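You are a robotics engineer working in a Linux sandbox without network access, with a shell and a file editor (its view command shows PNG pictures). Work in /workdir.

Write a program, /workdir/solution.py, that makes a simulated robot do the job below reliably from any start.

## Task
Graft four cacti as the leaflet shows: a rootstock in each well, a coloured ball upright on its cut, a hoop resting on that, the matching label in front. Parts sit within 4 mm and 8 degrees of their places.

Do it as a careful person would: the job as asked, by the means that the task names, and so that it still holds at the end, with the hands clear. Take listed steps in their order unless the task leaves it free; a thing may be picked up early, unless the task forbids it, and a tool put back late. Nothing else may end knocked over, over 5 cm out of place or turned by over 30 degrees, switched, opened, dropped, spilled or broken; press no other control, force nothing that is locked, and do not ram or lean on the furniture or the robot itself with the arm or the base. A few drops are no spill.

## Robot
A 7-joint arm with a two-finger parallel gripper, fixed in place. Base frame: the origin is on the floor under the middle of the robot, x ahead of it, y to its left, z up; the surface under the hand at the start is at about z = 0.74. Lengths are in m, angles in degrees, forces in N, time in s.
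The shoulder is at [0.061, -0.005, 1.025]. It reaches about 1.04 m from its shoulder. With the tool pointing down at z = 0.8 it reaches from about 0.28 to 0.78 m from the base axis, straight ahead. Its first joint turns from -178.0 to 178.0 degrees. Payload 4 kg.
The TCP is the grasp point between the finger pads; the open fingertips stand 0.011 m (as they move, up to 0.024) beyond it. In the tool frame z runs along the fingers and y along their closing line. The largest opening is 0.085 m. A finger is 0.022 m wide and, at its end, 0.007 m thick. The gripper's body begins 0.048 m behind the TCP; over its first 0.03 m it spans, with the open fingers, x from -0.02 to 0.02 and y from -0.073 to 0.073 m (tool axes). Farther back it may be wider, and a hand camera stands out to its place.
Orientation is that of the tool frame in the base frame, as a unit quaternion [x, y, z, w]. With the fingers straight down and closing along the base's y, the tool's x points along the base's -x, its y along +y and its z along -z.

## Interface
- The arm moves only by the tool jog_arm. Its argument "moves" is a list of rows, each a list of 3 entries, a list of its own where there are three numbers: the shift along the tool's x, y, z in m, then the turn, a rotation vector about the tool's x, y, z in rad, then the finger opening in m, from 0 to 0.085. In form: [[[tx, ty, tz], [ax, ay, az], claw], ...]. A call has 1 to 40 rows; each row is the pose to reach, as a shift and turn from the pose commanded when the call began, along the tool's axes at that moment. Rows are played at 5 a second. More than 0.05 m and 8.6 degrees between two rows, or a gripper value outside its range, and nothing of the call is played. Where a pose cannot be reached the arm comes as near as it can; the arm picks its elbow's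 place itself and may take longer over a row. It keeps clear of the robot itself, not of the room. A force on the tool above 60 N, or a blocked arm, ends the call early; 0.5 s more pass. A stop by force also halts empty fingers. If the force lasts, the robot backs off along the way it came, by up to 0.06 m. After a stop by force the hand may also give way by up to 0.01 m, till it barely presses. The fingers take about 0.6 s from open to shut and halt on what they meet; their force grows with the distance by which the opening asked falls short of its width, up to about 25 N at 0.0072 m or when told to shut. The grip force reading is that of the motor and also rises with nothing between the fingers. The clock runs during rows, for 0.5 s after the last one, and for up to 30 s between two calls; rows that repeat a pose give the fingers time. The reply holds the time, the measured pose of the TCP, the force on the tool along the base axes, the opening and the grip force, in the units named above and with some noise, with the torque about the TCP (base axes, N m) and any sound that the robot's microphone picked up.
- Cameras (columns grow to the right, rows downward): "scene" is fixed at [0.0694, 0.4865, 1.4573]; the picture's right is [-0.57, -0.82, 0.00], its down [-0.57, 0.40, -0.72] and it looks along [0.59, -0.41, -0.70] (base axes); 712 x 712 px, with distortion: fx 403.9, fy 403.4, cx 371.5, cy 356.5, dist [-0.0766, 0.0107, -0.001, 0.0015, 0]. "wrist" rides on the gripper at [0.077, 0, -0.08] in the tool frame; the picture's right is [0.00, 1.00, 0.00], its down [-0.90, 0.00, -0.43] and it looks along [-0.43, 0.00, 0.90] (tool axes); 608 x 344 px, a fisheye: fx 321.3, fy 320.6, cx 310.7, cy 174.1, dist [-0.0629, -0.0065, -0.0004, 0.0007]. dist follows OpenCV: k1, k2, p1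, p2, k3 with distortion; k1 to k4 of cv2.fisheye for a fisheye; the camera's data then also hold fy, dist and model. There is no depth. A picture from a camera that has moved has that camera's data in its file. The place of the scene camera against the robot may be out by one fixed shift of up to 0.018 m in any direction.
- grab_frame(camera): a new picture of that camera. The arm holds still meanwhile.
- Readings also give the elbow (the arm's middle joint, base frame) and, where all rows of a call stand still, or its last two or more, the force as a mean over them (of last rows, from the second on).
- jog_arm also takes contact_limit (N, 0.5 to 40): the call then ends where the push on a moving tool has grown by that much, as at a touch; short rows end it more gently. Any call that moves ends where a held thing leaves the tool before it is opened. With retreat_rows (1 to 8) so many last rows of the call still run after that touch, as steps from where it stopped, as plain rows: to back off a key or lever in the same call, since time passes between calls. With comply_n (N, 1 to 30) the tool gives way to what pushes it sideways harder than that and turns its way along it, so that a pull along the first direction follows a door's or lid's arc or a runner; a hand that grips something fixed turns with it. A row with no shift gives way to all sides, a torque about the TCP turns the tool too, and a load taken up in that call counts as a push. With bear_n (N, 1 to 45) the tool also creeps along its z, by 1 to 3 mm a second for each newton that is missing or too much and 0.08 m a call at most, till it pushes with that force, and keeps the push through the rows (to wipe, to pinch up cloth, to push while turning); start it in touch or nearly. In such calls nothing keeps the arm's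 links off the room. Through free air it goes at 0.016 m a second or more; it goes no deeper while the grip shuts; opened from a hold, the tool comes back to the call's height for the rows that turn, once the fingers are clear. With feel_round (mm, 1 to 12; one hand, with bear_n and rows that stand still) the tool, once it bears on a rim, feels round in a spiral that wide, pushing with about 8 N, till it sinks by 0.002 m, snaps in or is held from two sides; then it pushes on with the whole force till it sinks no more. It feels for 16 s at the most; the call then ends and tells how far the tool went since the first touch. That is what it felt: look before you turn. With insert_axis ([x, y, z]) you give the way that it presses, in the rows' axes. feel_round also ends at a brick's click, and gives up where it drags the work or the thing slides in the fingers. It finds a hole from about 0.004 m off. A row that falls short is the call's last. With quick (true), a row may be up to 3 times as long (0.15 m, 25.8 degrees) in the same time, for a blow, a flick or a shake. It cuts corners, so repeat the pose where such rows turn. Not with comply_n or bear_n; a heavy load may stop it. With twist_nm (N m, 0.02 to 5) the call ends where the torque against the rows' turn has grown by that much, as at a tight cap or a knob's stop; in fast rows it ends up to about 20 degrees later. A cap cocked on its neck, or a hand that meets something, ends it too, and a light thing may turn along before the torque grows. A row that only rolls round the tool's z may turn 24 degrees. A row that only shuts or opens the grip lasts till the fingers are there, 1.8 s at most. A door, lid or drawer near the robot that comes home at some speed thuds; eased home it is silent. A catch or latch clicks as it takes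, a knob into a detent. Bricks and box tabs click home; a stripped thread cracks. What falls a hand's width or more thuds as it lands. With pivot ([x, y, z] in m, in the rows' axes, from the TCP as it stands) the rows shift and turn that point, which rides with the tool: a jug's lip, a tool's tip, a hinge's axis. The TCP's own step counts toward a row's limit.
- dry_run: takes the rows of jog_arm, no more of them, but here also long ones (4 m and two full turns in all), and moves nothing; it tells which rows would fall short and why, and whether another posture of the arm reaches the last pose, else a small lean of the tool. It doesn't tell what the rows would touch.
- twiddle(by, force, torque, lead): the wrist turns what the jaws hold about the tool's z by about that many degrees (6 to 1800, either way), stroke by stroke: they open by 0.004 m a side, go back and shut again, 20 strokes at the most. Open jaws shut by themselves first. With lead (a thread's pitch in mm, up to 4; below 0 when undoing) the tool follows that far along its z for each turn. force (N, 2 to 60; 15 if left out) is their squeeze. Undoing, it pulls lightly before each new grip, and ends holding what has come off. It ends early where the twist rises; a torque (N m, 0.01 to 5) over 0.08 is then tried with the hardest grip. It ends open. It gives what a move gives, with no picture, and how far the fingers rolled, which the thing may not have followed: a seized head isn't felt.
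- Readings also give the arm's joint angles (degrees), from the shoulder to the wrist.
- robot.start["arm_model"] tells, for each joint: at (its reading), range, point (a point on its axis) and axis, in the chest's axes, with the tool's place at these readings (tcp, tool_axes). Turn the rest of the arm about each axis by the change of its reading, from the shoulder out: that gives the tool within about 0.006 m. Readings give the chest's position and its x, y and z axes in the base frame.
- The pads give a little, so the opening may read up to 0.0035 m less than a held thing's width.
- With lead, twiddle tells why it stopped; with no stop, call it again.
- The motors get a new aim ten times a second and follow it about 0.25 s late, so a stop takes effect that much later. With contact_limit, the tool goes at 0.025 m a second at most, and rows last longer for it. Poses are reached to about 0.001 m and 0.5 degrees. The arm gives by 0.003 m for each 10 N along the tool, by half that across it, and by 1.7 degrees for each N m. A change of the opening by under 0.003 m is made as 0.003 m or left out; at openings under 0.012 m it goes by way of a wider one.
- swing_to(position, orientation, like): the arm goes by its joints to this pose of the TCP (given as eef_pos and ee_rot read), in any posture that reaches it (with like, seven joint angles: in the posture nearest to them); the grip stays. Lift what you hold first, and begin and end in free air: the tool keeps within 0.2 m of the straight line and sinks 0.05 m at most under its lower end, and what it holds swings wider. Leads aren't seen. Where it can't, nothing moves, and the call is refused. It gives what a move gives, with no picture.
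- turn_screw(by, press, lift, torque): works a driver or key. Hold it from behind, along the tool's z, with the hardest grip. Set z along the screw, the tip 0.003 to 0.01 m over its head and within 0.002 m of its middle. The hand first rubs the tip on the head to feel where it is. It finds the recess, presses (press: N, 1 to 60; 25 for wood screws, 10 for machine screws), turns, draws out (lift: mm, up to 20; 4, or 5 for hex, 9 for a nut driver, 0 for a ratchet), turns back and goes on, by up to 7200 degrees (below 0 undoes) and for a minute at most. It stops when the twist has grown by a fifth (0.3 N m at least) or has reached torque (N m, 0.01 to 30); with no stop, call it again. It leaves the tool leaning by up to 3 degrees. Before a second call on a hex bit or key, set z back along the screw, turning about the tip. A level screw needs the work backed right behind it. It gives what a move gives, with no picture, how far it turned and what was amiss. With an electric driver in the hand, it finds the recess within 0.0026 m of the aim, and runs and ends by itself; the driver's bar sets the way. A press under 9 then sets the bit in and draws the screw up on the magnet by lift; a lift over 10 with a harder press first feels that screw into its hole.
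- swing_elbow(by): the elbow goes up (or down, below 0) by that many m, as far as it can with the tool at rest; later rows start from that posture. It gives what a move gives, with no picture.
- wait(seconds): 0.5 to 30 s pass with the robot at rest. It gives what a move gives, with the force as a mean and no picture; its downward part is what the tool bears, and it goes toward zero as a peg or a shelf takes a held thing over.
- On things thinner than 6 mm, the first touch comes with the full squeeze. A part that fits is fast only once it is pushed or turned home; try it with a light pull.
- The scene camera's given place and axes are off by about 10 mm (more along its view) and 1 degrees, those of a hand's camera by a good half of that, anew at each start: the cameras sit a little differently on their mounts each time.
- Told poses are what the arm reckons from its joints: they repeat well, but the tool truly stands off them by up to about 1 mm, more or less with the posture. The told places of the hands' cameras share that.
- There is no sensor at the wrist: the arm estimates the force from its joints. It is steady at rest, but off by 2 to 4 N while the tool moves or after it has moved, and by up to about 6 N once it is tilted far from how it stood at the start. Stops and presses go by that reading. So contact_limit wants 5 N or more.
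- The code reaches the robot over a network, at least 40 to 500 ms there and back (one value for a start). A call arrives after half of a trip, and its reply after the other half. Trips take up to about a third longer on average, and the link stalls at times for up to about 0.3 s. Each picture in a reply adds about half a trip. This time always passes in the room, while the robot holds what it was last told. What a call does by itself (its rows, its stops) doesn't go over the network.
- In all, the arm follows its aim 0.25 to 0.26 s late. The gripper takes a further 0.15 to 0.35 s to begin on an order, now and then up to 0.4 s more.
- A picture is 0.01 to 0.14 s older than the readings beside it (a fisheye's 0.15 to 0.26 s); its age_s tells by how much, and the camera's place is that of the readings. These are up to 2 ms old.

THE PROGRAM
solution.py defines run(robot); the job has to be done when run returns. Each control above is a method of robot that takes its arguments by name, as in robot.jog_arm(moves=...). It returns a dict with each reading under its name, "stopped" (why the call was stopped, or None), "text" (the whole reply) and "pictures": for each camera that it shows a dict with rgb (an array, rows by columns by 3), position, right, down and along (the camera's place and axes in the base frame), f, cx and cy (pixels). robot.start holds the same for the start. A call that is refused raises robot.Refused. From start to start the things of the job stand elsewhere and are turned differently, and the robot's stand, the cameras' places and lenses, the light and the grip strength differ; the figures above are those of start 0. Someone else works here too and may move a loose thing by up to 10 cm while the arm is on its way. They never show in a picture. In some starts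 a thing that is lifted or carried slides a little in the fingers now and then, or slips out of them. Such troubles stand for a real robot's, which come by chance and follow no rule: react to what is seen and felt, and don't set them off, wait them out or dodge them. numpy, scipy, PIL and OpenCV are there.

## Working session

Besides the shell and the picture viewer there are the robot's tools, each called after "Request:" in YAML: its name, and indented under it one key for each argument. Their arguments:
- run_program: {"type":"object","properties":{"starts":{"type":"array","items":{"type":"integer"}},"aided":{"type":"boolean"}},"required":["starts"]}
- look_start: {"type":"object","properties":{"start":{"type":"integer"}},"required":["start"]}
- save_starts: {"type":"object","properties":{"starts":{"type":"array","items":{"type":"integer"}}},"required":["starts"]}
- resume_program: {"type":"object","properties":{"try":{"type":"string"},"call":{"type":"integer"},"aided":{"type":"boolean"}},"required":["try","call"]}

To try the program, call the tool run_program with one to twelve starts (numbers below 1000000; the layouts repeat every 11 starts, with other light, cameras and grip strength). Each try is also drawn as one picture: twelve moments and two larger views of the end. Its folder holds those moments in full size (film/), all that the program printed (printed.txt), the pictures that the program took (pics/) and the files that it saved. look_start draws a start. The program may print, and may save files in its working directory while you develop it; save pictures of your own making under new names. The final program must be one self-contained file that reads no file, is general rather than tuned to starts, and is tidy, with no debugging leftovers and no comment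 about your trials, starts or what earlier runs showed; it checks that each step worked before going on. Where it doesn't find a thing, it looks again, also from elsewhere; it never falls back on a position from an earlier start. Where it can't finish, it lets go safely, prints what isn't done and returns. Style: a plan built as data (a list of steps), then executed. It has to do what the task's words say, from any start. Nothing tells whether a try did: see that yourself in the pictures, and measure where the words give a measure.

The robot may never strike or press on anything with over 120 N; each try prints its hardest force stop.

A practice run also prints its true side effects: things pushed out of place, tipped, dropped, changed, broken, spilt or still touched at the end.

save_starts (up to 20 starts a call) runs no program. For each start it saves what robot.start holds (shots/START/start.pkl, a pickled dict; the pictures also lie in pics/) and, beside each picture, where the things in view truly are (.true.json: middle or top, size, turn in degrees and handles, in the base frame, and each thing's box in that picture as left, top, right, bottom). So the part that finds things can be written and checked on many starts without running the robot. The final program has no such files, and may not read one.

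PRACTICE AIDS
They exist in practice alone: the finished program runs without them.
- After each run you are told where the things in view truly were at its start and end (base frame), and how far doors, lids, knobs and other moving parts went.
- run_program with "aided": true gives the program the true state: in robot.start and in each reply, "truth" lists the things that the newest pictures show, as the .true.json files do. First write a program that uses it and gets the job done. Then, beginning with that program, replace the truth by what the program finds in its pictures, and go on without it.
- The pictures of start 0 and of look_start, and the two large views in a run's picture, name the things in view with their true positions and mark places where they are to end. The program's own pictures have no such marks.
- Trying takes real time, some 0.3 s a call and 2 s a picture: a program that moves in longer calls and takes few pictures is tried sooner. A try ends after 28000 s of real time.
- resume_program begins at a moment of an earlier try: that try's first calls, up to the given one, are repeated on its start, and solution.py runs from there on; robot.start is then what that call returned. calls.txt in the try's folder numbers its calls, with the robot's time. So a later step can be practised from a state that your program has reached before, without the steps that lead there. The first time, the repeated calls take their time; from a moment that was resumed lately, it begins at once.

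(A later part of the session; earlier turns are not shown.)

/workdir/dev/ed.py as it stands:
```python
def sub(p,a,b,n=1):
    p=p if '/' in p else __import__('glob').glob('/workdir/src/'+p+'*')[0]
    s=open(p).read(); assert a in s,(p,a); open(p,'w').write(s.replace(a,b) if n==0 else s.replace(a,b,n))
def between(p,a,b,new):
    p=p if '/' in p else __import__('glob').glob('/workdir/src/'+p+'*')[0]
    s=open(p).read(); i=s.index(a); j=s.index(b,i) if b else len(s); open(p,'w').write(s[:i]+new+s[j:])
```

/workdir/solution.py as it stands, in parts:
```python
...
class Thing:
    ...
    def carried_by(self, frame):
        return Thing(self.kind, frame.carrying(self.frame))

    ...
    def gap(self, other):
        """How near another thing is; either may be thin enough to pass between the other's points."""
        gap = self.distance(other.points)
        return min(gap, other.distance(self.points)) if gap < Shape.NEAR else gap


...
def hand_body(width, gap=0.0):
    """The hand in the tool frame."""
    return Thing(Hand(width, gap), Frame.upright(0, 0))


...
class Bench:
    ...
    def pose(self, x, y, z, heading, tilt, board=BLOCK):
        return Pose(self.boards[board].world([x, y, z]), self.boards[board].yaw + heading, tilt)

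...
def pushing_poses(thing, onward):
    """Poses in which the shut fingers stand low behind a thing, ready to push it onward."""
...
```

```bash
cd /workdir && sed -n 1560,2012p solution.py
```

```text
    return [Berth(grip.resting(place, grip.pose)) for place in bench.block.world(SPOTS)]


def remedies(bench, thing):
    """The kinds of berths that bring a fallen or hemmed-in thing nearer to its seat, best first."""
    top = azimuth(thing.frame.axes[:, 2]) - azimuth(thing.middle)
    in_the_open = any(apart(thing.middle, place) < 0.03 for place in bench.block.world(SPOTS))
    handy = thing.frame.lean < 110 and abs(wrapped(top - HANDY)) < 20
    return [store_berths, lying_berths, open_berths][:3 - in_the_open - (in_the_open and handy)]


def cheapest(choices, cost):
    """The choice that costs least, or None if all cost infinitely much."""
    best = min(choices, key=cost, default=None)
    return best if best and cost(best) < np.inf else None


def best_berth(bench, grip, berths):
    """The roomiest and nearest of the berths, or None if none can be used."""
    def cost(berth):
        bodies = [grip.hand] if berth.socket else [grip.hand, grip.body]
        return (bench.cost(berth.pose.shifted(0.002 * UP), *bodies)
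                + 0.02 * apart(berth.pose.place, grip.pose.place))

    return cheapest(berths, cost)


def close_on(bench, grip):
    arm = bench.arm
    width = arm.set_fingers(grip.width - grip.part.squeeze)
    if not max(grip.width - 0.0038, 0.001) < width < grip.width + 0.003:
        raise Trouble("the fingers did not close on it")
    arm.load = grip


def pick(bench, thing, grip):
    arm, part = bench.arm, thing.kind
    bench.travel(grip.pose.shifted((0.04 + part.shape.high[2]) * UP), grip.opening)
    view = bench.look()
    hidden = view.hidden(thing.points, bench.parts).mean() > 0.25
    frame = thing.frame if hidden else part.confirm(view, thing)
    if frame is None:
        raise Trouble("it is no longer there")
    pose = grip.pose.shifted(frame.place - thing.frame.place)
    arm.move(pose.raised_to(arm.pose.place[2]), speed=0.05)
    if arm.feel_to(pose.shifted(0.004 * grip.grazing * UP)) and arm.hand.place[2] > pose.place[2] + 0.003:
        raise Trouble("something is in the fingers' way")
    if grip.grazing:
        arm.feel_to(pose.shifted(-0.005 * UP), 0.002, 5)
        grip = replace(grip, held=frame.within(pose.raised_to(arm.hand.place[2]).frame))
    close_on(bench, grip)
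    if isinstance(part, Plant) and thing.stands:
        held = (part.fit([bench.look()], frame, LEVEL_SHIFTS) or frame).within(arm.hand)
        if np.linalg.norm(held.place - grip.held.place) < 0.005:
            arm.load = replace(grip, held=Frame(held.place * [1, 0, 1], grip.held.axes))


def release(arm, opening):
    """Open the fingers and draw them back along themselves."""
    arm.load = None
    arm.set_fingers(opening)
    arm.move(arm.pose.shifted(-0.045 * arm.pose.axes[:, 2]), speed=0.05)


def deliver(bench, berth):
    """Take the held part to a berth and leave it there."""
    arm, part, held = bench.arm, bench.arm.load.part, bench.arm.load.held
    start, end = (pose.frame.carrying(held).within(bench.block) for pose in (arm.pose, berth.pose))
    bench.carry(berth.pose.shifted(part.hover * UP), part.corners(start, end))
    if berth.socket:
        part.put_in(bench, *berth.socket)
    else:
        arm.feel_to(berth.pose.shifted(-0.01 * UP), 0.006, 5)
    release(arm, arm.load.opening)


def find_way(bench, thing, *choices):
    """A grip on a thing and a berth for it, from the first choice that has one, or None."""
    part = thing.kind
    grips = part.standing_grips(thing.frame) if thing.stands else part.fallen_grips(thing.frame)
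    costs = np.array([bench.cost(grip.pose, grip.hand) + grip.doubt
                      + 0.004 * sum(map(grip.likeness, bench.failed_grips)) for grip in grips])
    grips = [grips[index] for index in np.argsort(costs)[:np.isfinite(costs).sum()]]
    lifted = bench.without(thing)
    for berths_for, grip in product(choices, grips):
        berth = best_berth(lifted, grip, berths_for(lifted, grip))
        if berth:
            return grip, berth
    return None


def relocate(bench, thing, *choices):
    """Move a thing to a berth; tells whether there was a way to."""
    way = find_way(bench, thing, *choices)
    if way:
        grip, berth = way
        bench.forget(thing)
        try:
            pick(bench, thing, grip)
            deliver(bench, berth)
        except Trouble:
            bench.failed_grips.append(grip)
            raise
    return bool(way)


def pushing_poses(thing, onward):
    """Poses in which the shut fingers stand low behind a thing, ready to push it onward."""
    for tip, spin in product(LEVELS + 0.003, range(0, 360, 90)):
        if tip < thing.points[:, 2].max() - 0.007:
            pose = Pose(at_height(thing.middle, tip + fingertip(0)), azimuth(onward) + spin)
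            nearing = (pose.shifted(-back * onward) for back in np.arange(0.1, 0, -0.001))
            touch = next((pose for pose in nearing if thing.gap(hand_body(0).carried_by(pose.frame)) < 0), None)
            if touch:
                yield touch.shifted(-RUN_UP * onward)


def nudge(bench, thing):
    """Ease a thing that no grip fits on to where one does; tells whether there was a way to."""
    arm, rest, fist = bench.arm, bench.without(thing), hand_body(0)
    for length, direction in product((0.024, 0.045), bench.block.yaw + np.arange(0, 360, 45)):
        onward = turn("z", direction)[:, 0]
        moved, stroke = thing.shifted(length * onward), (RUN_UP + length) * onward
        if rest.rooms([moved], 2 * OVERLAP).min() < -OVERLAP:
            continue
        pose = cheapest(pushing_poses(thing, onward),
                        lambda pose: bench.cost(pose, fist) + rest.cost(pose.shifted(stroke), fist))
        if pose and find_way(bench.without(thing, instead=[moved]), moved, *remedies(bench, moved)):
            bench.forget(thing)
            bench.travel(pose.shifted(APPROACH[-1] * UP), 0.0)
            if arm.feel_to(pose):
                raise Trouble("something is in the fingers' way")
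            arm.feel_to(pose.shifted(stroke), 0.006)
            arm.move(arm.pose.shifted(-RUN_UP * onward), speed=0.02)
            return True
    return False


def let_go(bench):
    """After a mishap, put away what the hand holds and draw back."""
    arm = bench.arm
    try:
        berth = arm.load and best_berth(bench, arm.load, store_berths(bench, arm.load))
        if berth:
            deliver(bench, berth)
            return
    except Trouble as trouble:
        print(f"While putting a part away: {trouble}.")
    try:
        if arm.load:
            arm.feel_to(arm.pose.raised_to(TABLE), 0.015)
        release(arm, max(arm.opening, arm.reading["opening"] + 0.012 * (arm.reading["grasp_force"] > 3)))
    except Trouble as trouble:
        print(f"While letting go: {trouble}.")


# ---------------------------------------------------------------- taking stock

# Hand poses as x, y, z, heading and tilt, in the frame of the block or, for RACK_LOOK, the rack.
BLOCK_LOOKS = [(-0.06, 0.07, 0.95, 0, 22), (-0.06, -0.07, 0.95, 0, 22)]
RACK_LOOK = (-0.085, 0.005, 0.955, 0, 25)
RACK_SEARCH = [(-0.08, -0.33, 0.96, 0, 25), (-0.08, -0.25, 1.02, -30, 20), (-0.08, 0.33, 0.96, 20, 25)]
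PLANT_SEARCH = [(-0.02, 0.29, 0.98, 25, 8), (-0.10, 0.30, 0.98, 100, 0), (0.04, 0.27, 0.97, 60, 10),
                (-0.16, 0.30, 0.98, 40, 0), (-0.14, 0.12, 0.96, 90, 0)]
TABLE_SEARCH = box((-0.16, 0.0, 0.14), (-0.4, -0.2, 0.0, 0.2, 0.42), (TABLE,))
SEARCH_DEPTHS = (0.2, 0.2, 0.3, 0.3)  # colour farther back is taken for the leaflet's pictures


def missing(bench):
    """How many of each kind of part are neither seated nor known to lie anywhere."""
    return Counter(step.part for step in PLAN) - Counter(thing.kind for thing in bench.parts)


def find_rack(bench):
    """Find the rack by the labels and hoops that stand in it."""
    for view in bench.looks(bench.pose(*station) for station in RACK_SEARCH):
        bars = patches(view, view.painted(BLUE), RACK.top + Hoop.height, (0.09, 0.014), bench.block)
        if len(bars) >= len(RACK.row):
            rack = Frame.upright(*np.mean(bars[:len(RACK.row)], 0)[:2], bench.block.yaw)
            view.boards.append(Thing(RACK, rack))
            pairs = racked(view, rack, slack=0.01)
            shifts = [frame.place - thing.frame.place for thing, frame in pairs if thing.kind != Hoop()]
            if len(shifts) >= 2:
                bench.boards[RACK] = replace(rack, place=rack.place + at_height(np.median(shifts, 0), 0))
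                bench.loose += [thing for thing, _ in racked(view, bench.boards[RACK])]
                return
    raise Trouble("the rack is not found")


def racked(view, rack, slack=0.002):
    """The things that stand in the rack's places, each with its frame as seen."""
    pegs = dict.fromkeys(step.part for step in PLAN if isinstance(step.part, Peg))
    things = [Thing(part, part.seat(RACK, rack, index)) for part in pegs for index in range(len(RACK.row))]
    return [(thing, frame) for thing in things if (frame := thing.kind.sits([view], thing.frame, slack))]


def find_plants(bench):
    """Find the rootstocks and balls that stand ready on the table."""
    for view in bench.looks(bench.pose(*station) for station in PLANT_SEARCH):
        for part in missing(bench):
            for frame in part.spot(view, bench.block, bench.parts) if isinstance(part, Plant) else []:
                if missing(bench)[part] and all(apart(frame.place, thing.frame.place) > 0.03
                                                for thing in bench.parts):
                    bench.loose.append(Thing(part, frame))
        if not any(isinstance(part, Plant) for part in missing(bench)):
            return


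def check_block(bench):
    """See which steps are done; returns those whose part shows at its seat but is not found on it."""
    views = list(bench.looks(bench.pose(*station) for station in BLOCK_LOOKS))
    before, bench.seated, doubtful = bench.seated, {}, []
    for step in reversed(PLAN):
        frame = step.part.sits(views, step.seat(bench), 0.0007 * (step in before), bench.seated.values())
        if frame:
            bench.seated[step] = Thing(step.part, frame)
            bench.forget(*(thing for thing in bench.loose if step.is_near(bench, thing, 0.015)))
        elif step.part.glimpsed(views, step.seat(bench)):
            doubtful.append(step)
    return doubtful


def check_rack(bench):
    """See what is left in the rack."""
    def is_racked(thing):
        return isinstance(thing.kind, Peg) and thing.stands and any(
            apart(thing.frame.place, thing.kind.seat(RACK, bench.boards[RACK], index).place) < 0.015
            for index in range(len(RACK.row)))

    for view in bench.looks([bench.pose(*RACK_LOOK, board=RACK)]):
        bench.boards[RACK] = refine_board(view, RACK, bench.boards[RACK], least=4) or bench.boards[RACK]
        bench.forget(*filter(is_racked, bench.loose))
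        bench.loose += [thing for thing, _ in racked(view, bench.boards[RACK])]


def check_plants(bench):
    """Forget the plants that are no longer where they stood."""
    def is_gone(thing, view):
        x, _, z = bench.arm.hand.local(thing.frame.place) - CAMERA
        in_view = view.sees(view.project(thing.frame.place), 30) and azimuth([z, -x]) < 35
        return isinstance(thing.kind, Plant) and in_view and thing.kind.shows(view, thing.frame) < 0.1

    for view in bench.looks([bench.pose(*PLANT_SEARCH[1])]):
        bench.forget(*(thing for thing in bench.loose if is_gone(thing, view)))


def examine(bench, part, place):
    """The part as it stands or lies near a place, seen from all round, or None."""
    for _ in range(2):
        views = bench.looks_round(place)
        frame = part.make_out(views, place, bench.parts) if views else None
        if frame is None or apart(frame.place, place) < 0.05:
            break
        place = frame.place
    if frame is None or any(thing.distance(frame.place[None]) < 0.001 for thing in bench.parts):
        return None
    frame = part.scrutinise(bench, views, frame)
    if frame.lean < part.most_lean:
        yaw = bench.block.yaw + (frame.yaw - bench.block.yaw + 90) % 180 - 90
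        foot = frame.world(-part.foot * UP)
        x, y, _ = foot if isinstance(part, Peg) else frame.place
        frame = Frame.upright(x, y, yaw, TABLE + part.foot if foot[2] < TABLE + 0.005 else frame.place[2])
    return Thing(part, frame)


def traces(bench, part, near, depth):
    """Places all over the table, up to a depth behind the block, where a part may be."""
    targets = [at_height(near, TABLE), *bench.block.world(TABLE_SEARCH)]
    for target in sorted(targets, key=lambda target: apart(target, near)):
        cameras = (at_height(target, 1.03) - back * unit(at_height(target, 0))
                   for back in (0.03, 0.1, -0.04, 0.2))
        poses = [pose for camera in cameras if (pose := bench.vantage(target, camera))]
        for view in bench.looks(poses[:1], beyond=0):
            yield from (frame.place for frame in part.spot(view, bench.block, bench.parts))
            mask = view.painted(part.probes[0][0]) * view.clear_of(bench.parts)
            yield from (place for place in patches(view, mask, RACK.top, (0.012, 0.012), bench.block)
                        if apart(place, target) < 0.2 and bench.block.local(place)[0] < depth)


def search(bench, part, places):
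    """A part that has gone astray, or None if it is at none of the places."""
    tried = []
    for place in places:
        if all(apart(place, other) > 0.05 for other in tried):
            tried.append(place)
            thing = examine(bench, part, place)
            if thing or len(tried) > 8:
                return thing
    return None


def take_stock(bench, vain_searches):
    """Learn anew which parts are seated and where the others are."""
    near = bench.arm.pose.place
    doubtful = check_block(bench)
    plants_left = any(isinstance(thing.kind, Plant) for thing in bench.loose)
    if plants_left:
        check_plants(bench)
    if not plants_left or any(isinstance(part, Peg) for part in missing(bench)):
        check_rack(bench)
    covered = Counter(step.part for step in doubtful if step.cover in bench.seated)
    for part in sorted((missing(bench) - covered).elements(), key=lambda part: -part.foot):
        if vain_searches[part] < len(SEARCH_DEPTHS):
            seats = [step.seat(bench).place for step in doubtful
                     if step.part == part and step not in bench.seated]
            elsewhere = traces(bench, part, near, SEARCH_DEPTHS[vain_searches[part]])
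            thing = search(bench, part, chain(seats, elsewhere))
            if thing is None:
                vain_searches[part] += 1
            elif steps := [step for step in PLAN if step.is_near(bench, thing, part.play)]:
                bench.seated[steps[0]] = thing
            else:
                bench.loose.append(thing)


# ---------------------------------------------------------------- the plan

@dataclass(frozen=True)
class Step:
    """A part and the well where it belongs; all steps of a stage come before the next stage."""
    stage: int
    part: Part
    well: int

    def __str__(self):
        return f"the {self.part} at well {self.well + 1}"

    @property
    def cover(self):
        """The step whose hoop comes to rest above this step's part, if there is one."""
        return Step(3, Hoop(), self.well) if isinstance(self.part, Plant) else None

    def seat(self, bench):
        return self.part.seat(BLOCK, bench.block, self.well)

    def is_near(self, bench, thing, reach):
        """Is the thing this step's part, standing within reach of its seat?"""
        return (thing.kind == self.part and thing.stands
                and np.linalg.norm(thing.frame.place - self.seat(bench).place) < reach)


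PLAN = [*(Step(1, Rootstock(), well) for well in reversed(range(len(ORDER)))),
        *(Step(2, Ball(colour), well) for well, colour in enumerate(ORDER)),
        *(Step(3, Hoop(), well) for well in range(len(ORDER))),
        *(Step(4, Label(colour), well) for well, colour in enumerate(ORDER))]
MOST_TRIES = 8


def next_step(bench, tries):
    """The first step that is not done though those before it at its well are, or None."""
    undone = [step for step in PLAN if step not in bench.seated]
    due = [step for step in undone if tries[step] < MOST_TRIES
           and not any(other.well == step.well and other.stage < step.stage for other in undone)]
    ready = [thing.kind for thing in bench.loose if thing.stands]
    return min(due, key=lambda step: (step.stage, tries[step] // 3, step.part not in ready), default=None)


def make_room(bench, thing):
    """Take off the seated part that most hinders picking up a thing; tells whether there was one."""
    removable = {step: other for step, other in bench.seated.items() if step.stage > 1}
    way = find_way(bench.without(*removable.values()), thing, *remedies(bench, thing))
    if way is None:
        return False
    grip, _ = way
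    hands = [grip.hand.carried_by(grip.pose.frame).shifted(height * UP) for height in APPROACH]
    step = min(removable, key=lambda step: min(map(removable[step].gap, hands)))
    return relocate(bench, bench.seated.get(step.cover, removable[step]), store_berths)


def free(bench, thing):
    """Make a hemmed-in thing easier to pick up; tells whether there was a way to."""
    return make_room(bench, thing) or nudge(bench, thing)


def clear_fallen(bench, tries):
    """Bring the topmost fallen part a move nearer to standing; tells whether anything was moved.

    A part that can't be moved is forgotten now and then, so that it gets a fresh look.
    """
    fallen = [thing for thing in bench.loose if not thing.stands and tries[thing.kind] < 3 * MOST_TRIES]
    for thing in sorted(fallen, key=lambda thing: -thing.frame.place[2]):
        tries[thing.kind] += 1
        if relocate(bench, thing, *remedies(bench, thing)) or free(bench, thing):
            return True
        if tries[thing.kind] % 3 == 0:
            bench.forget(thing)
    return False


def advance(bench, step):
    """Seat the step's part, or else make the move that has to come before that."""
    if step.cover in bench.seated:
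        if relocate(bench, bench.seated[step.cover], store_berths):
            return
        raise Trouble("the hoop above it can't be taken off")

    def berths(bench, grip):
        spins = step.part.spins if isinstance(step.part, Plant) else [0]
        return seat_berths(bench, grip, [(BLOCK, step.well)], spins)

    things = [thing for thing in bench.loose if thing.kind == step.part]
    things.sort(key=lambda thing: apart(thing.frame.place, bench.block.place))
    if any(relocate(bench, thing, berths) for thing in things if thing.stands):
        return
    hemmed_in = (thing for thing in things if not find_way(bench, thing, *remedies(bench, thing)))
    if not any(free(bench, thing) for thing in hemmed_in):
        raise Trouble("it can't be reached" if things else "it is not found")


def survey(bench):
    """Find the block, the rack and the parts."""
    for _ in range(3):
        try:
            bench.loose = []
            bench.find_block()
            find_rack(bench)
            find_plants(bench)
            return
        except Trouble as trouble:
            print(f"Trouble with looking round: {trouble}.")
    raise Trouble("the block and the rack are not found")


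def execute(bench):
    """Work through the plan, taking stock after each move to see what it has achieved."""
    tries, vain_searches = Counter(), Counter()
    current = not missing(bench)
    for _ in range(len(PLAN) * MOST_TRIES):
        step = None
        try:
            if not current:
                take_stock(bench, vain_searches)
            step, current = next_step(bench, tries), False
            if step is None:
                return
            if not clear_fallen(bench, tries):
                tries[step] += 1
                advance(bench, step)
        except (Trouble, ValueError, cv2.error) as trouble:
            print(f"Trouble with {step or 'looking round'}: {trouble}.")
            let_go(bench)


def run(robot):
    bench = Bench(robot)
    try:
        survey(bench)
        execute(bench)
    except (Trouble, robot.Refused) as trouble:
        print(f"Can't go on: {trouble}.")
        let_go(bench)
    undone = [str(step) for step in PLAN if step not in bench.seated]
    print(f"Not done: {', '.join(undone)}." if undone else "All four cacti are grafted.")
```

```bash
cd /workdir && python3 - <<'E'
exec(open('dev/ed.py').read())
sub('80','''def pushing_poses(thing, onward):
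    """Poses in which the shut fingers stand low behind a thing, ready to push it onward."""
''','''def pushing_poses(thing, onward):
    """Poses in which the shut fingers stand low behind a thing, ready to push it onward."""
    fist = hand_body(0)
''')
sub('80','''thing.gap(hand_body(0).carried_by(pose.frame)) < 0), None)''','''thing.gap(fist.carried_by(pose.frame)) < 0), None)''')
E
python3 dev/final.py; grep -n -i "dev\|truth\|debug\|trial\|inject" solution.py; python3 -c "import solution"; cp solution.py bak/final_040.py; python3 -m pyflakes solution.py 2>&1 | head
```

```text
2013 lines; longest 108 ; over 110: []
[]
python3.13: No module named pyflakes
```

Request:
run_program:
  starts: [5001,5002,5003,5004,5005,5006,5007,5008,5009,5010,5011]

```text
start 5001: the program ran to its end; ended at 1640 s after 640 calls; force stops 0; side effects: none; picture: runs/040_start5001/film.png
truly, at the start (base frame, m): potted rootstock middle [0.624, 0.231, 0.785], turned -112.0 degrees; red cactus ball middle [0.514, 0.338, 0.753], turned -78.0 degrees; grafting hoop middle [0.654, -0.265, 0.812], turned 4.0 degrees; red plant label middle [0.568, -0.32, 0.782], turned -86.0 degrees; potted rootstock middle [0.627, 0.379, 0.785], turned -38.0 degrees; yellow cactus ball middle [0.429, 0.139, 0.753], turned -104.0 degrees; grafting hoop middle [0.658, -0.315, 0.812], turned 4.0 degrees; yellow plant label middle [0.575, -0.42, 0.782], turned -86.0 degrees; potted rootstock middle [0.751, 0.274, 0.785], turned -69.0 degrees; pink cactus ball middle [0.467, 0.445, 0.753], turned -123.0 degrees; grafting hoop middle [0.661, -0.365, 0.812], turned 4.0 degrees; pink plant label middle [0.564, -0.27, 0.782], turned -86.0 degrees; potted rootstock middle [0.754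, 0.378, 0.785], turned -106.0 degrees; orange cactus ball middle [0.423, 0.24, 0.753], turned -123.0 degrees; grafting hoop middle [0.665, -0.415, 0.812], turned 4.0 degrees; orange plant label middle [0.571, -0.37, 0.782], turned -86.0 degrees
truly, at the end (base frame, m): red cactus ball middle [0.514, 0.338, 0.753], turned -78.0 degrees; grafting hoop middle [0.626, 0.036, 0.818], turned 4.0 degrees; potted rootstock middle [0.626, 0.036, 0.795], turned -64.0 degrees; yellow cactus ball middle [0.627, 0.035, 0.853], turned -115.0 degrees; grafting hoop middle [0.633, -0.044, 0.818], turned 4.0 degrees; yellow plant label middle [0.561, 0.03, 0.788], turned -86.0 degrees; potted rootstock middle [0.767, 0.234, 0.764], turned -136.0 degrees
Trouble with the rootstock at well 1: it slipped out of the fingers.
Trouble with the rootstock at well 1: it can't be reached.
Trouble with the rootstock at well 1: it can't be reached.
Trouble with the rootstock at well 1: it is not found.
Trouble with the rootstock at well 1: it can't be reached.
Trouble with the rootstock at well 1: it can't be reached.
Trouble with the rootstock at well 1: it is not found.
Trouble with the rootstock at well 1: it can't be reached.
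Not done: the rootstock at well 1, the red ball at well 1, the hoop at well 1, the red label at well 1.

start 5002: the program ran to its end; ended at 1315 s after 542 calls; force stops 0; side effects: none; picture: runs/040_start5002/film.png
truly, at the start (base frame, m): potted rootstock middle [0.621, 0.067, 0.785], turned -117.0 degrees; red cactus ball middle [0.484, 0.23, 0.753], turned -127.0 degrees; grafting hoop middle [0.533, -0.427, 0.812], turned -9.0 degrees; red plant label middle [0.437, -0.46, 0.782], turned -99.0 degrees; potted rootstock middle [0.651, 0.166, 0.785], turned -90.0 degrees; yellow cactus ball middle [0.444, 0.078, 0.753], turned 107.0 degrees; grafting hoop middle [0.525, -0.476, 0.812], turned -9.0 degrees; yellow plant label middle [0.421, -0.559, 0.782], turned -99.0 degrees; potted rootstock middle [0.703, -0.006, 0.785], turned -95.0 degrees; pink cactus ball middle [0.579, 0.256, 0.753], turned -122.0 degrees; grafting hoop middle [0.517, -0.525, 0.812], turned -9.0 degrees; pink plant label middle [0.445, -0.411, 0.782], turned -99.0 degrees; potted rootstock middle [0.741, 0.176, 0.785], turned 143.0 degrees; orange cactus ball middle [0.543, 0.1, 0.753], turned -96.0 degrees; grafting hoop middle [0.509, -0.575, 0.812], turned -9.0 degrees; orange plant label middle [0.429, -0.509, 0.782], turned -99.0 degrees
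truly, at the end (base frame, m): potted rootstock middle [0.563, -0.206, 0.795], turned -157.0 degrees; red cactus ball middle [0.588, -0.048, 0.853], turned -166.0 degrees; grafting hoop middle [0.589, -0.049, 0.818], turned -9.0 degrees; red plant label middle [0.523, -0.039, 0.788], turned -99.0 degrees; potted rootstock middle [0.576, -0.127, 0.795], turned -129.0 degrees; yellow cactus ball middle [0.576, -0.127, 0.853], turned 83.0 degrees; grafting hoop middle [0.577, -0.128, 0.818], turned -9.0 degrees; yellow plant label middle [0.511, -0.117, 0.788], turned -99.0 degrees; potted rootstock middle [0.551, -0.285, 0.795], turned -89.0 degrees; pink cactus ball middle [0.564, -0.207, 0.853], turned 172.0 degrees; grafting hoop middle [0.563, -0.207, 0.818], turned -9.0 degrees; pink plant label middle [0.498, -0.197, 0.788], turned -99.0 degrees; potted rootstock middle [0.589, -0.048, 0.795], turned 119.0 degrees; orange cactus ball middle [0.551, -0.286, 0.853], turned -135.0 degrees; grafting hoop middle [0.551, -0.286, 0.818], turned -9.0 degrees; orange plant label middle [0.485, -0.275, 0.788], turned -99.0 degrees
Trouble with the pink ball at well 3: it is no longer there.
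Trouble with the pink ball at well 3: it slipped out of the fingers.
Trouble with the red label at well 1: it slipped out of the fingers.
Trouble with the yellow label at well 2: it slipped out of the fingers.
All four cacti are grafted.

start 5003: the program ran to its end; ended at 953 s after 388 calls; force stops 0; side effects: none; picture: runs/040_start5003/film.png
truly, at the start (base frame, m): potted rootstock middle [0.765, 0.01, 0.785], turned -131.0 degrees; red cactus ball middle [0.626, 0.108, 0.753], turned -100.0 degrees; grafting hoop middle [0.542, -0.381, 0.812], turned -10.0 degrees; red plant label middle [0.445, -0.412, 0.782], turned -100.0 degrees; potted rootstock middle [0.646, 0.195, 0.785], turned -80.0 degrees; yellow cactus ball middle [0.549, 0.118, 0.753], turned 4.0 degrees; grafting hoop middle [0.533, -0.43, 0.812], turned -10.0 degrees; yellow plant label middle [0.427, -0.51, 0.782], turned -100.0 degrees; potted rootstock middle [0.725, 0.107, 0.785], turned 52.0 degrees; pink cactus ball middle [0.695, 0.331, 0.753], turned -103.0 degrees; grafting hoop middle [0.524, -0.479, 0.812], turned -10.0 degrees; pink plant label middle [0.454, -0.363, 0.782], turned -100.0 degrees; potted rootstock middle [0.854, 0.117, 0.785], turned 62.0 degrees; orange cactus ball middle [0.448, 0.108, 0.753], turned -133.0 degrees; grafting hoop middle [0.515, -0.528, 0.812], turned -10.0 degrees; orange plant label middle [0.436, -0.461, 0.782], turned -100.0 degrees
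truly, at the end (base frame, m): potted rootstock middle [0.562, -0.24, 0.795], turned -156.0 degrees; red cactus ball middle [0.606, -0.004, 0.853], turned -125.0 degrees; grafting hoop middle [0.606, -0.005, 0.818], turned -10.0 degrees; red plant label middle [0.542, 0.008, 0.788], turned -100.0 degrees; potted rootstock middle [0.591, -0.082, 0.795], turned -105.0 degrees; yellow cactus ball middle [0.592, -0.082, 0.853], turned -6.0 degrees; grafting hoop middle [0.591, -0.084, 0.818], turned -10.0 degrees; yellow plant label middle [0.527, -0.071, 0.788], turned -100.0 degrees; potted rootstock middle [0.577, -0.161, 0.795], turned 27.0 degrees; pink cactus ball middle [0.577, -0.162, 0.853], turned -158.0 degrees; grafting hoop middle [0.577, -0.162, 0.818], turned -10.0 degrees; pink plant label middle [0.511, -0.149, 0.788], turned -100.0 degrees; potted rootstock middle [0.606, -0.004, 0.795], turned 22.0 degrees; orange cactus ball middle [0.563, -0.24, 0.853], turned -172.0 degrees; grafting hoop middle [0.563, -0.24, 0.818], turned -10.0 degrees; orange plant label middle [0.498, -0.228, 0.788], turned -100.0 degrees
All four cacti are grafted.

start 5004: the program ran to its end; ended at 955 s after 424 calls; force stops 0; side effects: none; picture: runs/040_start5004/film.png
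truly, at the start (base frame, m): potted rootstock middle [0.615, 0.065, 0.785], turned -97.0 degrees; red cactus ball middle [0.426, 0.084, 0.753], turned -90.0 degrees; grafting hoop middle [0.567, -0.428, 0.812], turned -4.0 degrees; red plant label middle [0.473, -0.469, 0.782], turned -94.0 degrees; potted rootstock middle [0.624, 0.209, 0.785], turned -123.0 degrees; yellow cactus ball middle [0.484, 0.059, 0.753], turned -127.0 degrees; grafting hoop middle [0.563, -0.478, 0.812], turned -4.0 degrees; yellow plant label middle [0.466, -0.569, 0.782], turned -94.0 degrees; potted rootstock middle [0.719, 0.008, 0.785], turned 79.0 degrees; pink cactus ball middle [0.638, 0.3, 0.753], turned 145.0 degrees; grafting hoop middle [0.559, -0.527, 0.812], turned -4.0 degrees; pink plant label middle [0.477, -0.419, 0.782], turned -94.0 degrees; potted rootstock middle [0.704, 0.138, 0.785], turned -86.0 degrees; orange cactus ball middle [0.623, 0.128, 0.753], turned -125.0 degrees; grafting hoop middle [0.555, -0.577, 0.812], turned -4.0 degrees; orange plant label middle [0.47, -0.519, 0.782], turned -94.0 degrees
truly, at the end (base frame, m): potted rootstock middle [0.578, -0.206, 0.795], turned -106.0 degrees; red cactus ball middle [0.591, -0.046, 0.853], turned -109.0 degrees; grafting hoop middle [0.59, -0.047, 0.818], turned -4.0 degrees; red plant label middle [0.526, -0.041, 0.788], turned -94.0 degrees; potted rootstock middle [0.59, -0.045, 0.795], turned -143.0 degrees; yellow cactus ball middle [0.584, -0.127, 0.853], turned -147.0 degrees; grafting hoop middle [0.584, -0.127, 0.818], turned -4.0 degrees; yellow plant label middle [0.519, -0.121, 0.788], turned -94.0 degrees; potted rootstock middle [0.573, -0.285, 0.795], turned 45.0 degrees; pink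 cactus ball middle [0.579, -0.206, 0.853], turned 96.0 degrees; grafting hoop middle [0.579, -0.206, 0.818], turned -4.0 degrees; pink plant label middle [0.512, -0.202, 0.788], turned -94.0 degrees; potted rootstock middle [0.585, -0.125, 0.795], turned -105.0 degrees; orange cactus ball middle [0.572, -0.286, 0.853], turned -159.0 degrees; grafting hoop middle [0.572, -0.286, 0.818], turned -4.0 degrees; orange plant label middle [0.507, -0.281, 0.788], turned -94.0 degrees
Trouble with the rootstock at well 3: it is no longer there.
All four cacti are grafted.

start 5005: the program ran to its end; ended at 932 s after 388 calls; force stops 0; side effects: none; picture: runs/040_start5005/film.png
truly, at the start (base frame, m): potted rootstock middle [0.776, -0.052, 0.785], turned -69.0 degrees; red cactus ball middle [0.553, 0.107, 0.753], turned -122.0 degrees; grafting hoop middle [0.553, -0.415, 0.812], turned -13.0 degrees; red plant label middle [0.455, -0.442, 0.782], turned -103.0 degrees; potted rootstock middle [0.714, 0.206, 0.785], turned -80.0 degrees; yellow cactus ball middle [0.619, 0.06, 0.753], turned -114.0 degrees; grafting hoop middle [0.542, -0.464, 0.812], turned -13.0 degrees; yellow plant label middle [0.432, -0.539, 0.782], turned -103.0 degrees; potted rootstock middle [0.782, 0.088, 0.785], turned -95.0 degrees; pink cactus ball middle [0.577, 0.167, 0.753], turned -79.0 degrees; grafting hoop middle [0.53, -0.513, 0.812], turned -13.0 degrees; pink plant label middle [0.466, -0.393, 0.782], turned -103.0 degrees; potted rootstock middle [0.842, 0.152, 0.785], turned -110.0 degrees; orange cactus ball middle [0.538, 0.05, 0.753], turned -127.0 degrees; grafting hoop middle [0.519, -0.561, 0.812], turned -13.0 degrees; orange plant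 label middle [0.443, -0.49, 0.782], turned -103.0 degrees
truly, at the end (base frame, m): potted rootstock middle [0.582, -0.275, 0.795], turned -113.0 degrees; red cactus ball middle [0.635, -0.042, 0.853], turned -135.0 degrees; grafting hoop middle [0.636, -0.042, 0.818], turned -13.0 degrees; red plant label middle [0.571, -0.027, 0.788], turned -103.0 degrees; potted rootstock middle [0.616, -0.119, 0.795], turned -108.0 degrees; yellow cactus ball middle [0.617, -0.12, 0.853], turned 69.0 degrees; grafting hoop middle [0.617, -0.12, 0.818], turned -13.0 degrees; yellow plant label middle [0.553, -0.105, 0.788], turned -103.0 degrees; potted rootstock middle [0.599, -0.197, 0.795], turned -93.0 degrees; pink cactus ball middle [0.598, -0.198, 0.853], turned -122.0 degrees; grafting hoop middle [0.599, -0.198, 0.818], turned -13.0 degrees; pink plant label middle [0.535, -0.183, 0.788], turned -103.0 degrees; potted rootstock middle [0.635, -0.041, 0.795], turned -168.0 degrees; orange cactus ball middle [0.58, -0.276, 0.853], turned -170.0 degrees; grafting hoop middle [0.58, -0.276, 0.818], turned -13.0 degrees; orange plant label middle [0.516, -0.261, 0.788], turned -103.0 degrees
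All four cacti are grafted.

start 5006: the program ran to its end; ended at 905 s after 371 calls; force stops 0; side effects: none; picture: runs/040_start5006/film.png
truly, at the start (base frame, m): potted rootstock middle [0.683, -0.02, 0.785], turned 15.0 degrees; red cactus ball middle [0.474, 0.1, 0.753], turned -82.0 degrees; grafting hoop middle [0.577, -0.454, 0.812], turned -1.0 degrees; red plant label middle [0.486, -0.501, 0.782], turned -91.0 degrees; potted rootstock middle [0.582, 0.05, 0.785], turned -82.0 degrees; yellow cactus ball middle [0.414, -0.012, 0.753], turned -102.0 degrees; grafting hoop middle [0.576, -0.504, 0.812], turned -1.0 degrees; yellow plant label middle [0.484, -0.601, 0.782], turned -91.0 degrees; potted rootstock middle [0.772, 0.04, 0.785], turned -104.0 degrees; pink cactus ball middle [0.56, 0.2, 0.753], turned 105.0 degrees; grafting hoop middle [0.575, -0.554, 0.812], turned -1.0 degrees; pink plant label middle [0.487, -0.451, 0.782], turned -91.0 degrees; potted rootstock middle [0.69, 0.11, 0.785], turned -77.0 degrees; orange cactus ball middle [0.587, 0.127, 0.753], turned -53.0 degrees; grafting hoop middle [0.574, -0.604, 0.812], turned -1.0 degrees; orange plant label middle [0.485, -0.551, 0.782], turned -91.0 degrees
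truly, at the end (base frame, m): potted rootstock middle [0.576, -0.312, 0.795], turned 14.0 degrees; red cactus ball middle [0.58, -0.073, 0.853], turned -98.0 degrees; grafting hoop middle [0.581, -0.073, 0.818], turned -1.0 degrees; red plant label middle [0.514, -0.071, 0.788], turned -91.0 degrees; potted rootstock middle [0.577, -0.231, 0.795], turned -113.0 degrees; yellow cactus ball middle [0.579, -0.153, 0.853], turned -118.0 degrees; grafting hoop middle [0.579, -0.152, 0.818], turned -1.0 degrees; yellow plant label middle [0.513, -0.151, 0.788], turned -91.0 degrees; potted rootstock middle [0.579, -0.153, 0.795], turned -119.0 degrees; pink cactus ball middle [0.577, -0.233, 0.853], turned 59.0 degrees; grafting hoop middle [0.577, -0.232, 0.818], turned -1.0 degrees; pink plant label middle [0.511, -0.231, 0.788], turned -91.0 degrees; potted rootstock middle [0.581, -0.073, 0.795], turned -93.0 degrees; orange cactus ball middle [0.576, -0.313, 0.853], turned -98.0 degrees; grafting hoop middle [0.576, -0.312, 0.818], turned -1.0 degrees; orange plant label middle [0.51, -0.311, 0.788], turned -91.0 degrees
All four cacti are grafted.

start 5007: the program ran to its end; ended at 986 s after 425 calls; force stops 0; side effects: none; picture: runs/040_start5007/film.png
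truly, at the start (base frame, m): potted rootstock middle [0.632, -0.327, 0.785], turned 116.0 degrees; red cactus ball middle [0.574, -0.196, 0.753], turned 39.0 degrees; grafting hoop middle [0.198, -0.622, 0.812], turned -54.0 degrees; red plant label middle [0.107, -0.577, 0.782], turned -144.0 degrees; potted rootstock middle [0.705, -0.297, 0.785], turned -130.0 degrees; yellow cactus ball middle [0.392, -0.263, 0.753], turned -132.0 degrees; grafting hoop middle [0.158, -0.652, 0.812], turned -54.0 degrees; yellow plant label middle [0.025, -0.636, 0.782], turned -144.0 degrees; potted rootstock middle [0.718, -0.447, 0.785], turned -142.0 degrees; pink cactus ball middle [0.664, -0.202, 0.753], turned -143.0 degrees; grafting hoop middle [0.117, -0.681, 0.812], turned -54.0 degrees; pink plant label middle [0.147, -0.548, 0.782], turned -144.0 degrees; potted rootstock middle [0.773, -0.361, 0.785], turned 113.0 degrees; orange cactus ball middle [0.523, -0.262, 0.753], turned -146.0 degrees; grafting hoop middle [0.076, -0.71, 0.812], turned -54.0 degrees; orange plant label middle [0.066, -0.606, 0.782], turned -144.0 degrees
truly, at the end (base frame, m): potted rootstock middle [0.312, -0.535, 0.795], turned 78.0 degrees; red cactus ball middle [0.507, -0.395, 0.853], turned 15.0 degrees; grafting hoop middle [0.505, -0.396, 0.818], turned -54.0 degrees; red plant label middle [0.467, -0.341, 0.788], turned -144.0 degrees; potted rootstock middle [0.441, -0.442, 0.795], turned -154.0 degrees; yellow cactus ball middle [0.441, -0.442, 0.853], turned -141.0 degrees; grafting hoop middle [0.44, -0.442, 0.818], turned -54.0 degrees; yellow plant label middle [0.402, -0.388, 0.788], turned -144.0 degrees; potted rootstock middle [0.375, -0.489, 0.795], turned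 -121.0 degrees; pink cactus ball middle [0.376, -0.489, 0.853], turned 178.0 degrees; grafting hoop middle [0.375, -0.489, 0.818], turned -54.0 degrees; pink plant label middle [0.337, -0.435, 0.788], turned -144.0 degrees; potted rootstock middle [0.505, -0.395, 0.795], turned -63.0 degrees; orange cactus ball middle [0.311, -0.536, 0.853], turned 175.0 degrees; grafting hoop middle [0.311, -0.535, 0.818], turned -54.0 degrees; orange plant label middle [0.272, -0.482, 0.788], turned -144.0 degrees
Trouble with the rootstock at well 1: something is in the fingers' way.
All four cacti are grafted.

start 5008: the program ran to its end; ended at 880 s after 417 calls; force stops 0; side effects: none; picture: runs/040_start5008/film.png
truly, at the start (base frame, m): potted rootstock middle [0.659, 0.135, 0.785], turned 145.0 degrees; red cactus ball middle [0.509, 0.131, 0.753], turned -168.0 degrees; grafting hoop middle [0.539, -0.38, 0.812], turned -10.0 degrees; red plant label middle [0.442, -0.411, 0.782], turned -100.0 degrees; potted rootstock middle [0.656, 0.247, 0.785], turned -100.0 degrees; yellow cactus ball middle [0.585, 0.113, 0.753], turned -108.0 degrees; grafting hoop middle [0.53, -0.429, 0.812], turned -10.0 degrees; yellow plant label middle [0.424, -0.51, 0.782], turned -100.0 degrees; potted rootstock middle [0.788, 0.091, 0.785], turned -134.0 degrees; pink cactus ball middle [0.594, 0.328, 0.753], turned 55.0 degrees; grafting hoop middle [0.521, -0.479, 0.812], turned -10.0 degrees; pink plant label middle [0.451, -0.362, 0.782], turned -100.0 degrees; potted rootstock middle [0.85, 0.169, 0.785], turned -97.0 degrees; orange cactus ball middle [0.443, 0.119, 0.753], turned -70.0 degrees; grafting hoop middle [0.512, -0.528, 0.812],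 turned -10.0 degrees; orange plant label middle [0.433, -0.461, 0.782], turned -100.0 degrees
truly, at the end (base frame, m): potted rootstock middle [0.559, -0.239, 0.795], turned 149.0 degrees; red cactus ball middle [0.602, -0.003, 0.853], turned 152.0 degrees; grafting hoop middle [0.602, -0.004, 0.818], turned -10.0 degrees; red plant label middle [0.537, 0.009, 0.788], turned -100.0 degrees; potted rootstock middle [0.588, -0.082, 0.795], turned -126.0 degrees; yellow cactus ball middle [0.587, -0.082, 0.853], turned -163.0 degrees; grafting hoop middle [0.588, -0.082, 0.818], turned -10.0 degrees; yellow plant label middle [0.522, -0.071, 0.788], turned -100.0 degrees; potted rootstock middle [0.575, -0.16, 0.795], turned -130.0 degrees; pink cactus ball middle [0.573, -0.16, 0.853], turned 15.0 degrees; grafting hoop middle [0.573, -0.162, 0.818], turned -10.0 degrees; pink plant label middle [0.508, -0.149, 0.788], turned -100.0 degrees; potted rootstock middle [0.602, -0.003, 0.795], turned -138.0 degrees; orange cactus ball middle [0.56, -0.239, 0.853], turned -109.0 degrees; grafting hoop middle [0.559, -0.24, 0.818], turned -10.0 degrees; orange plant label middle [0.494, -0.228, 0.788], turned -100.0 degrees
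Trouble with the rootstock at well 4: it is no longer there.
All four cacti are grafted.

start 5009: the program ran to its end; ended at 2290 s after 957 calls; force stops 0; side effects: none; picture: runs/040_start5009/film.png
truly, at the start (base frame, m): potted rootstock middle [0.602, 0.267, 0.785], turned -17.0 degrees; red cactus ball middle [0.488, 0.351, 0.753], turned -81.0 degrees; grafting hoop middle [0.645, -0.247, 0.812], turned 7.0 degrees; red plant label middle [0.562, -0.306, 0.782], turned -83.0 degrees; potted rootstock middle [0.559, 0.405, 0.785], turned -79.0 degrees; yellow cactus ball middle [0.497, 0.241, 0.753], turned -69.0 degrees; grafting hoop middle [0.652, -0.296, 0.812], turned 7.0 degrees; yellow plant label middle [0.575, -0.405, 0.782], turned -83.0 degrees; potted rootstock middle [0.706, 0.209, 0.785], turned -94.0 degrees; pink cactus ball middle [0.424, 0.46, 0.753], turned -10.0 degrees; grafting hoop middle [0.658, -0.346, 0.812], turned 7.0 degrees; pink plant label middle [0.556, -0.256, 0.782], turned -83.0 degrees; potted rootstock middle [0.684, 0.314, 0.785], turned -99.0 degrees; orange cactus ball middle [0.406, 0.204, 0.753], turned -101.0 degrees; grafting hoop middle [0.664, -0.396, 0.812], turned 7.0 degrees; orange plant label middle [0.569, -0.356, 0.782], turned -83.0 degrees
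truly, at the end (base frame, m): potted rootstock middle [0.613, -0.026, 0.795], turned -40.0 degrees; red cactus ball middle [0.592, 0.132, 0.853], turned -104.0 degrees; grafting hoop middle [0.592, 0.132, 0.818], turned -173.0 degrees; red plant label middle [0.527, 0.123, 0.788], turned -83.0 degrees; potted rootstock middle [0.592, 0.132, 0.795], turned -104.0 degrees; yellow cactus ball middle [0.601, 0.052, 0.853], turned -92.0 degrees; grafting hoop middle [0.603, 0.052, 0.818], turned 7.0 degrees; yellow plant label middle [0.536, 0.044, 0.788], turned -83.0 degrees; potted rootstock middle [0.623, -0.106, 0.795], turned -132.0 degrees; pink cactus ball middle [0.612, -0.028, 0.853], turned -82.0 degrees; grafting hoop middle [0.612, -0.026, 0.818], turned 7.0 degrees; pink plant label middle [0.546, -0.036, 0.788], turned -83.0 degrees; potted rootstock middle [0.602, 0.053, 0.795], turned -122.0 degrees; orange cactus ball middle [0.622, -0.106, 0.853], turned -138.0 degrees; grafting hoop middle [0.623, -0.107, 0.818], turned 7.0 degrees; orange plant label middle [0.556, -0.115, 0.788], turned -83.0 degrees
Trouble with the pink ball at well 3: it is no longer there.
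Trouble with the hoop at well 1: it slipped out of the fingers.
Trouble with the hoop at well 1: it slipped out of the fingers.
Trouble with the red label at well 1: it slipped out of the fingers.
Trouble with the yellow label at well 2: it slipped out of the fingers.
All four cacti are grafted.

start 5010: the program ran to its end; ended at 888 s after 402 calls; force stops 0; side effects: none; picture: runs/040_start5010/film.png
truly, at the start (base frame, m): potted rootstock middle [0.613, 0.084, 0.785], turned -21.0 degrees; red cactus ball middle [0.419, 0.072, 0.753], turned -95.0 degrees; grafting hoop middle [0.577, -0.434, 0.812], turned 0.0 degrees; red plant label middle [0.487, -0.482, 0.782], turned -90.0 degrees; potted rootstock middle [0.591, 0.221, 0.785], turned -91.0 degrees; yellow cactus ball middle [0.386, -0.022, 0.753], turned 22.0 degrees; grafting hoop middle [0.577, -0.484, 0.812], turned 0.0 degrees; yellow plant label middle [0.487, -0.582, 0.782], turned -90.0 degrees; potted rootstock middle [0.69, 0.069, 0.785], turned -99.0 degrees; pink cactus ball middle [0.597, 0.297, 0.753], turned -86.0 degrees; grafting hoop middle [0.577, -0.534, 0.812], turned 0.0 degrees; pink plant label middle [0.487, -0.432, 0.782], turned -90.0 degrees; potted rootstock middle [0.712, 0.215, 0.785], turned -110.0 degrees; orange cactus ball middle [0.53, 0.158, 0.753], turned -102.0 degrees; grafting hoop middle [0.577, -0.584, 0.812], turned 0.0 degrees; orange plant label middle [0.487, -0.532, 0.782], turned -90.0 degrees
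truly, at the end (base frame, m): potted rootstock middle [0.572, -0.291, 0.795], turned -66.0 degrees; red cactus ball middle [0.571, -0.052, 0.853], turned -109.0 degrees; grafting hoop middle [0.572, -0.052, 0.818], turned 0.0 degrees; red plant label middle [0.505, -0.052, 0.788], turned -90.0 degrees; potted rootstock middle [0.572, -0.131, 0.795], turned -121.0 degrees; yellow cactus ball middle [0.571, -0.132, 0.853], turned 7.0 degrees; grafting hoop middle [0.572, -0.132, 0.818], turned 0.0 degrees; yellow plant label middle [0.506, -0.132, 0.788], turned -90.0 degrees; potted rootstock middle [0.572, -0.211, 0.795], turned -129.0 degrees; pink cactus ball middle [0.571, -0.211, 0.853], turned -147.0 degrees; grafting hoop middle [0.572, -0.212, 0.818], turned 0.0 degrees; pink plant label middle [0.505, -0.212, 0.788], turned -90.0 degrees; potted rootstock middle [0.571, -0.051, 0.795], turned -140.0 degrees; orange cactus ball middle [0.571, -0.292, 0.853], turned -147.0 degrees; grafting hoop middle [0.572, -0.292, 0.818], turned 0.0 degrees; orange plant label middle [0.505, -0.291, 0.788], turned -90.0 degrees
Trouble with the hoop at well 1: it slipped out of the fingers.
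All four cacti are grafted.

start 5011: the program ran to its end; ended at 1308 s after 551 calls; force stops 0; side effects: none; picture: runs/040_start5011/film.png
truly, at the start (base frame, m): potted rootstock middle [0.583, 0.108, 0.785], turned -93.0 degrees; red cactus ball middle [0.541, 0.221, 0.753], turned -78.0 degrees; grafting hoop middle [0.621, -0.405, 0.812], turned 4.0 degrees; red plant label middle [0.535, -0.459, 0.782], turned -86.0 degrees; potted rootstock middle [0.604, 0.194, 0.785], turned -166.0 degrees; yellow cactus ball middle [0.428, -0.015, 0.753], turned -88.0 degrees; grafting hoop middle [0.625, -0.455, 0.812], turned 4.0 degrees; yellow plant label middle [0.541, -0.559, 0.782], turned -86.0 degrees; potted rootstock middle [0.685, 0.055, 0.785], turned -70.0 degrees; pink cactus ball middle [0.439, 0.196, 0.753], turned -110.0 degrees; grafting hoop middle [0.628, -0.505, 0.812], turned 4.0 degrees; pink plant label middle [0.531, -0.409, 0.782], turned -86.0 degrees; potted rootstock middle [0.725, 0.249, 0.785], turned -61.0 degrees; orange cactus ball middle [0.455, 0.14, 0.753], turned -117.0 degrees; grafting hoop middle [0.631, -0.555, 0.812], turned 4.0 degrees; orange plant label middle [0.538, -0.509, 0.782], turned -86.0 degrees
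truly, at the end (base frame, m): potted rootstock middle [0.602, -0.183, 0.795], turned -119.0 degrees; red cactus ball middle [0.591, -0.024, 0.853], turned -104.0 degrees; grafting hoop middle [0.591, -0.025, 0.818], turned 4.0 degrees; red plant label middle [0.525, -0.028, 0.788], turned -86.0 degrees; potted rootstock middle [0.596, -0.103, 0.795], turned 168.0 degrees; yellow cactus ball middle [0.596, -0.104, 0.853], turned -98.0 degrees; grafting hoop middle [0.596, -0.103, 0.818], turned -176.0 degrees; yellow plant label middle [0.53, -0.108, 0.788], turned -86.0 degrees; potted rootstock middle [0.607, -0.263, 0.795], turned -96.0 degrees; pink cactus ball middle [0.601, -0.183, 0.853], turned -176.0 degrees; grafting hoop middle [0.602, -0.184, 0.818], turned 4.0 degrees; pink plant label middle [0.535, -0.188, 0.788], turned -86.0 degrees; potted rootstock middle [0.591, -0.024, 0.795], turned -86.0 degrees; orange cactus ball middle [0.606, -0.264, 0.853], turned -158.0 degrees; grafting hoop middle [0.607, -0.263, 0.818], turned 4.0 degrees; orange plant label middle [0.541, -0.268, 0.788], turned -86.0 degrees
Trouble with the pink ball at well 3: it is no longer there.
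Trouble with the hoop at well 2: it slipped out of the fingers.
Trouble with the red label at well 1: it slipped out of the fingers.
All four cacti are grafted.
```

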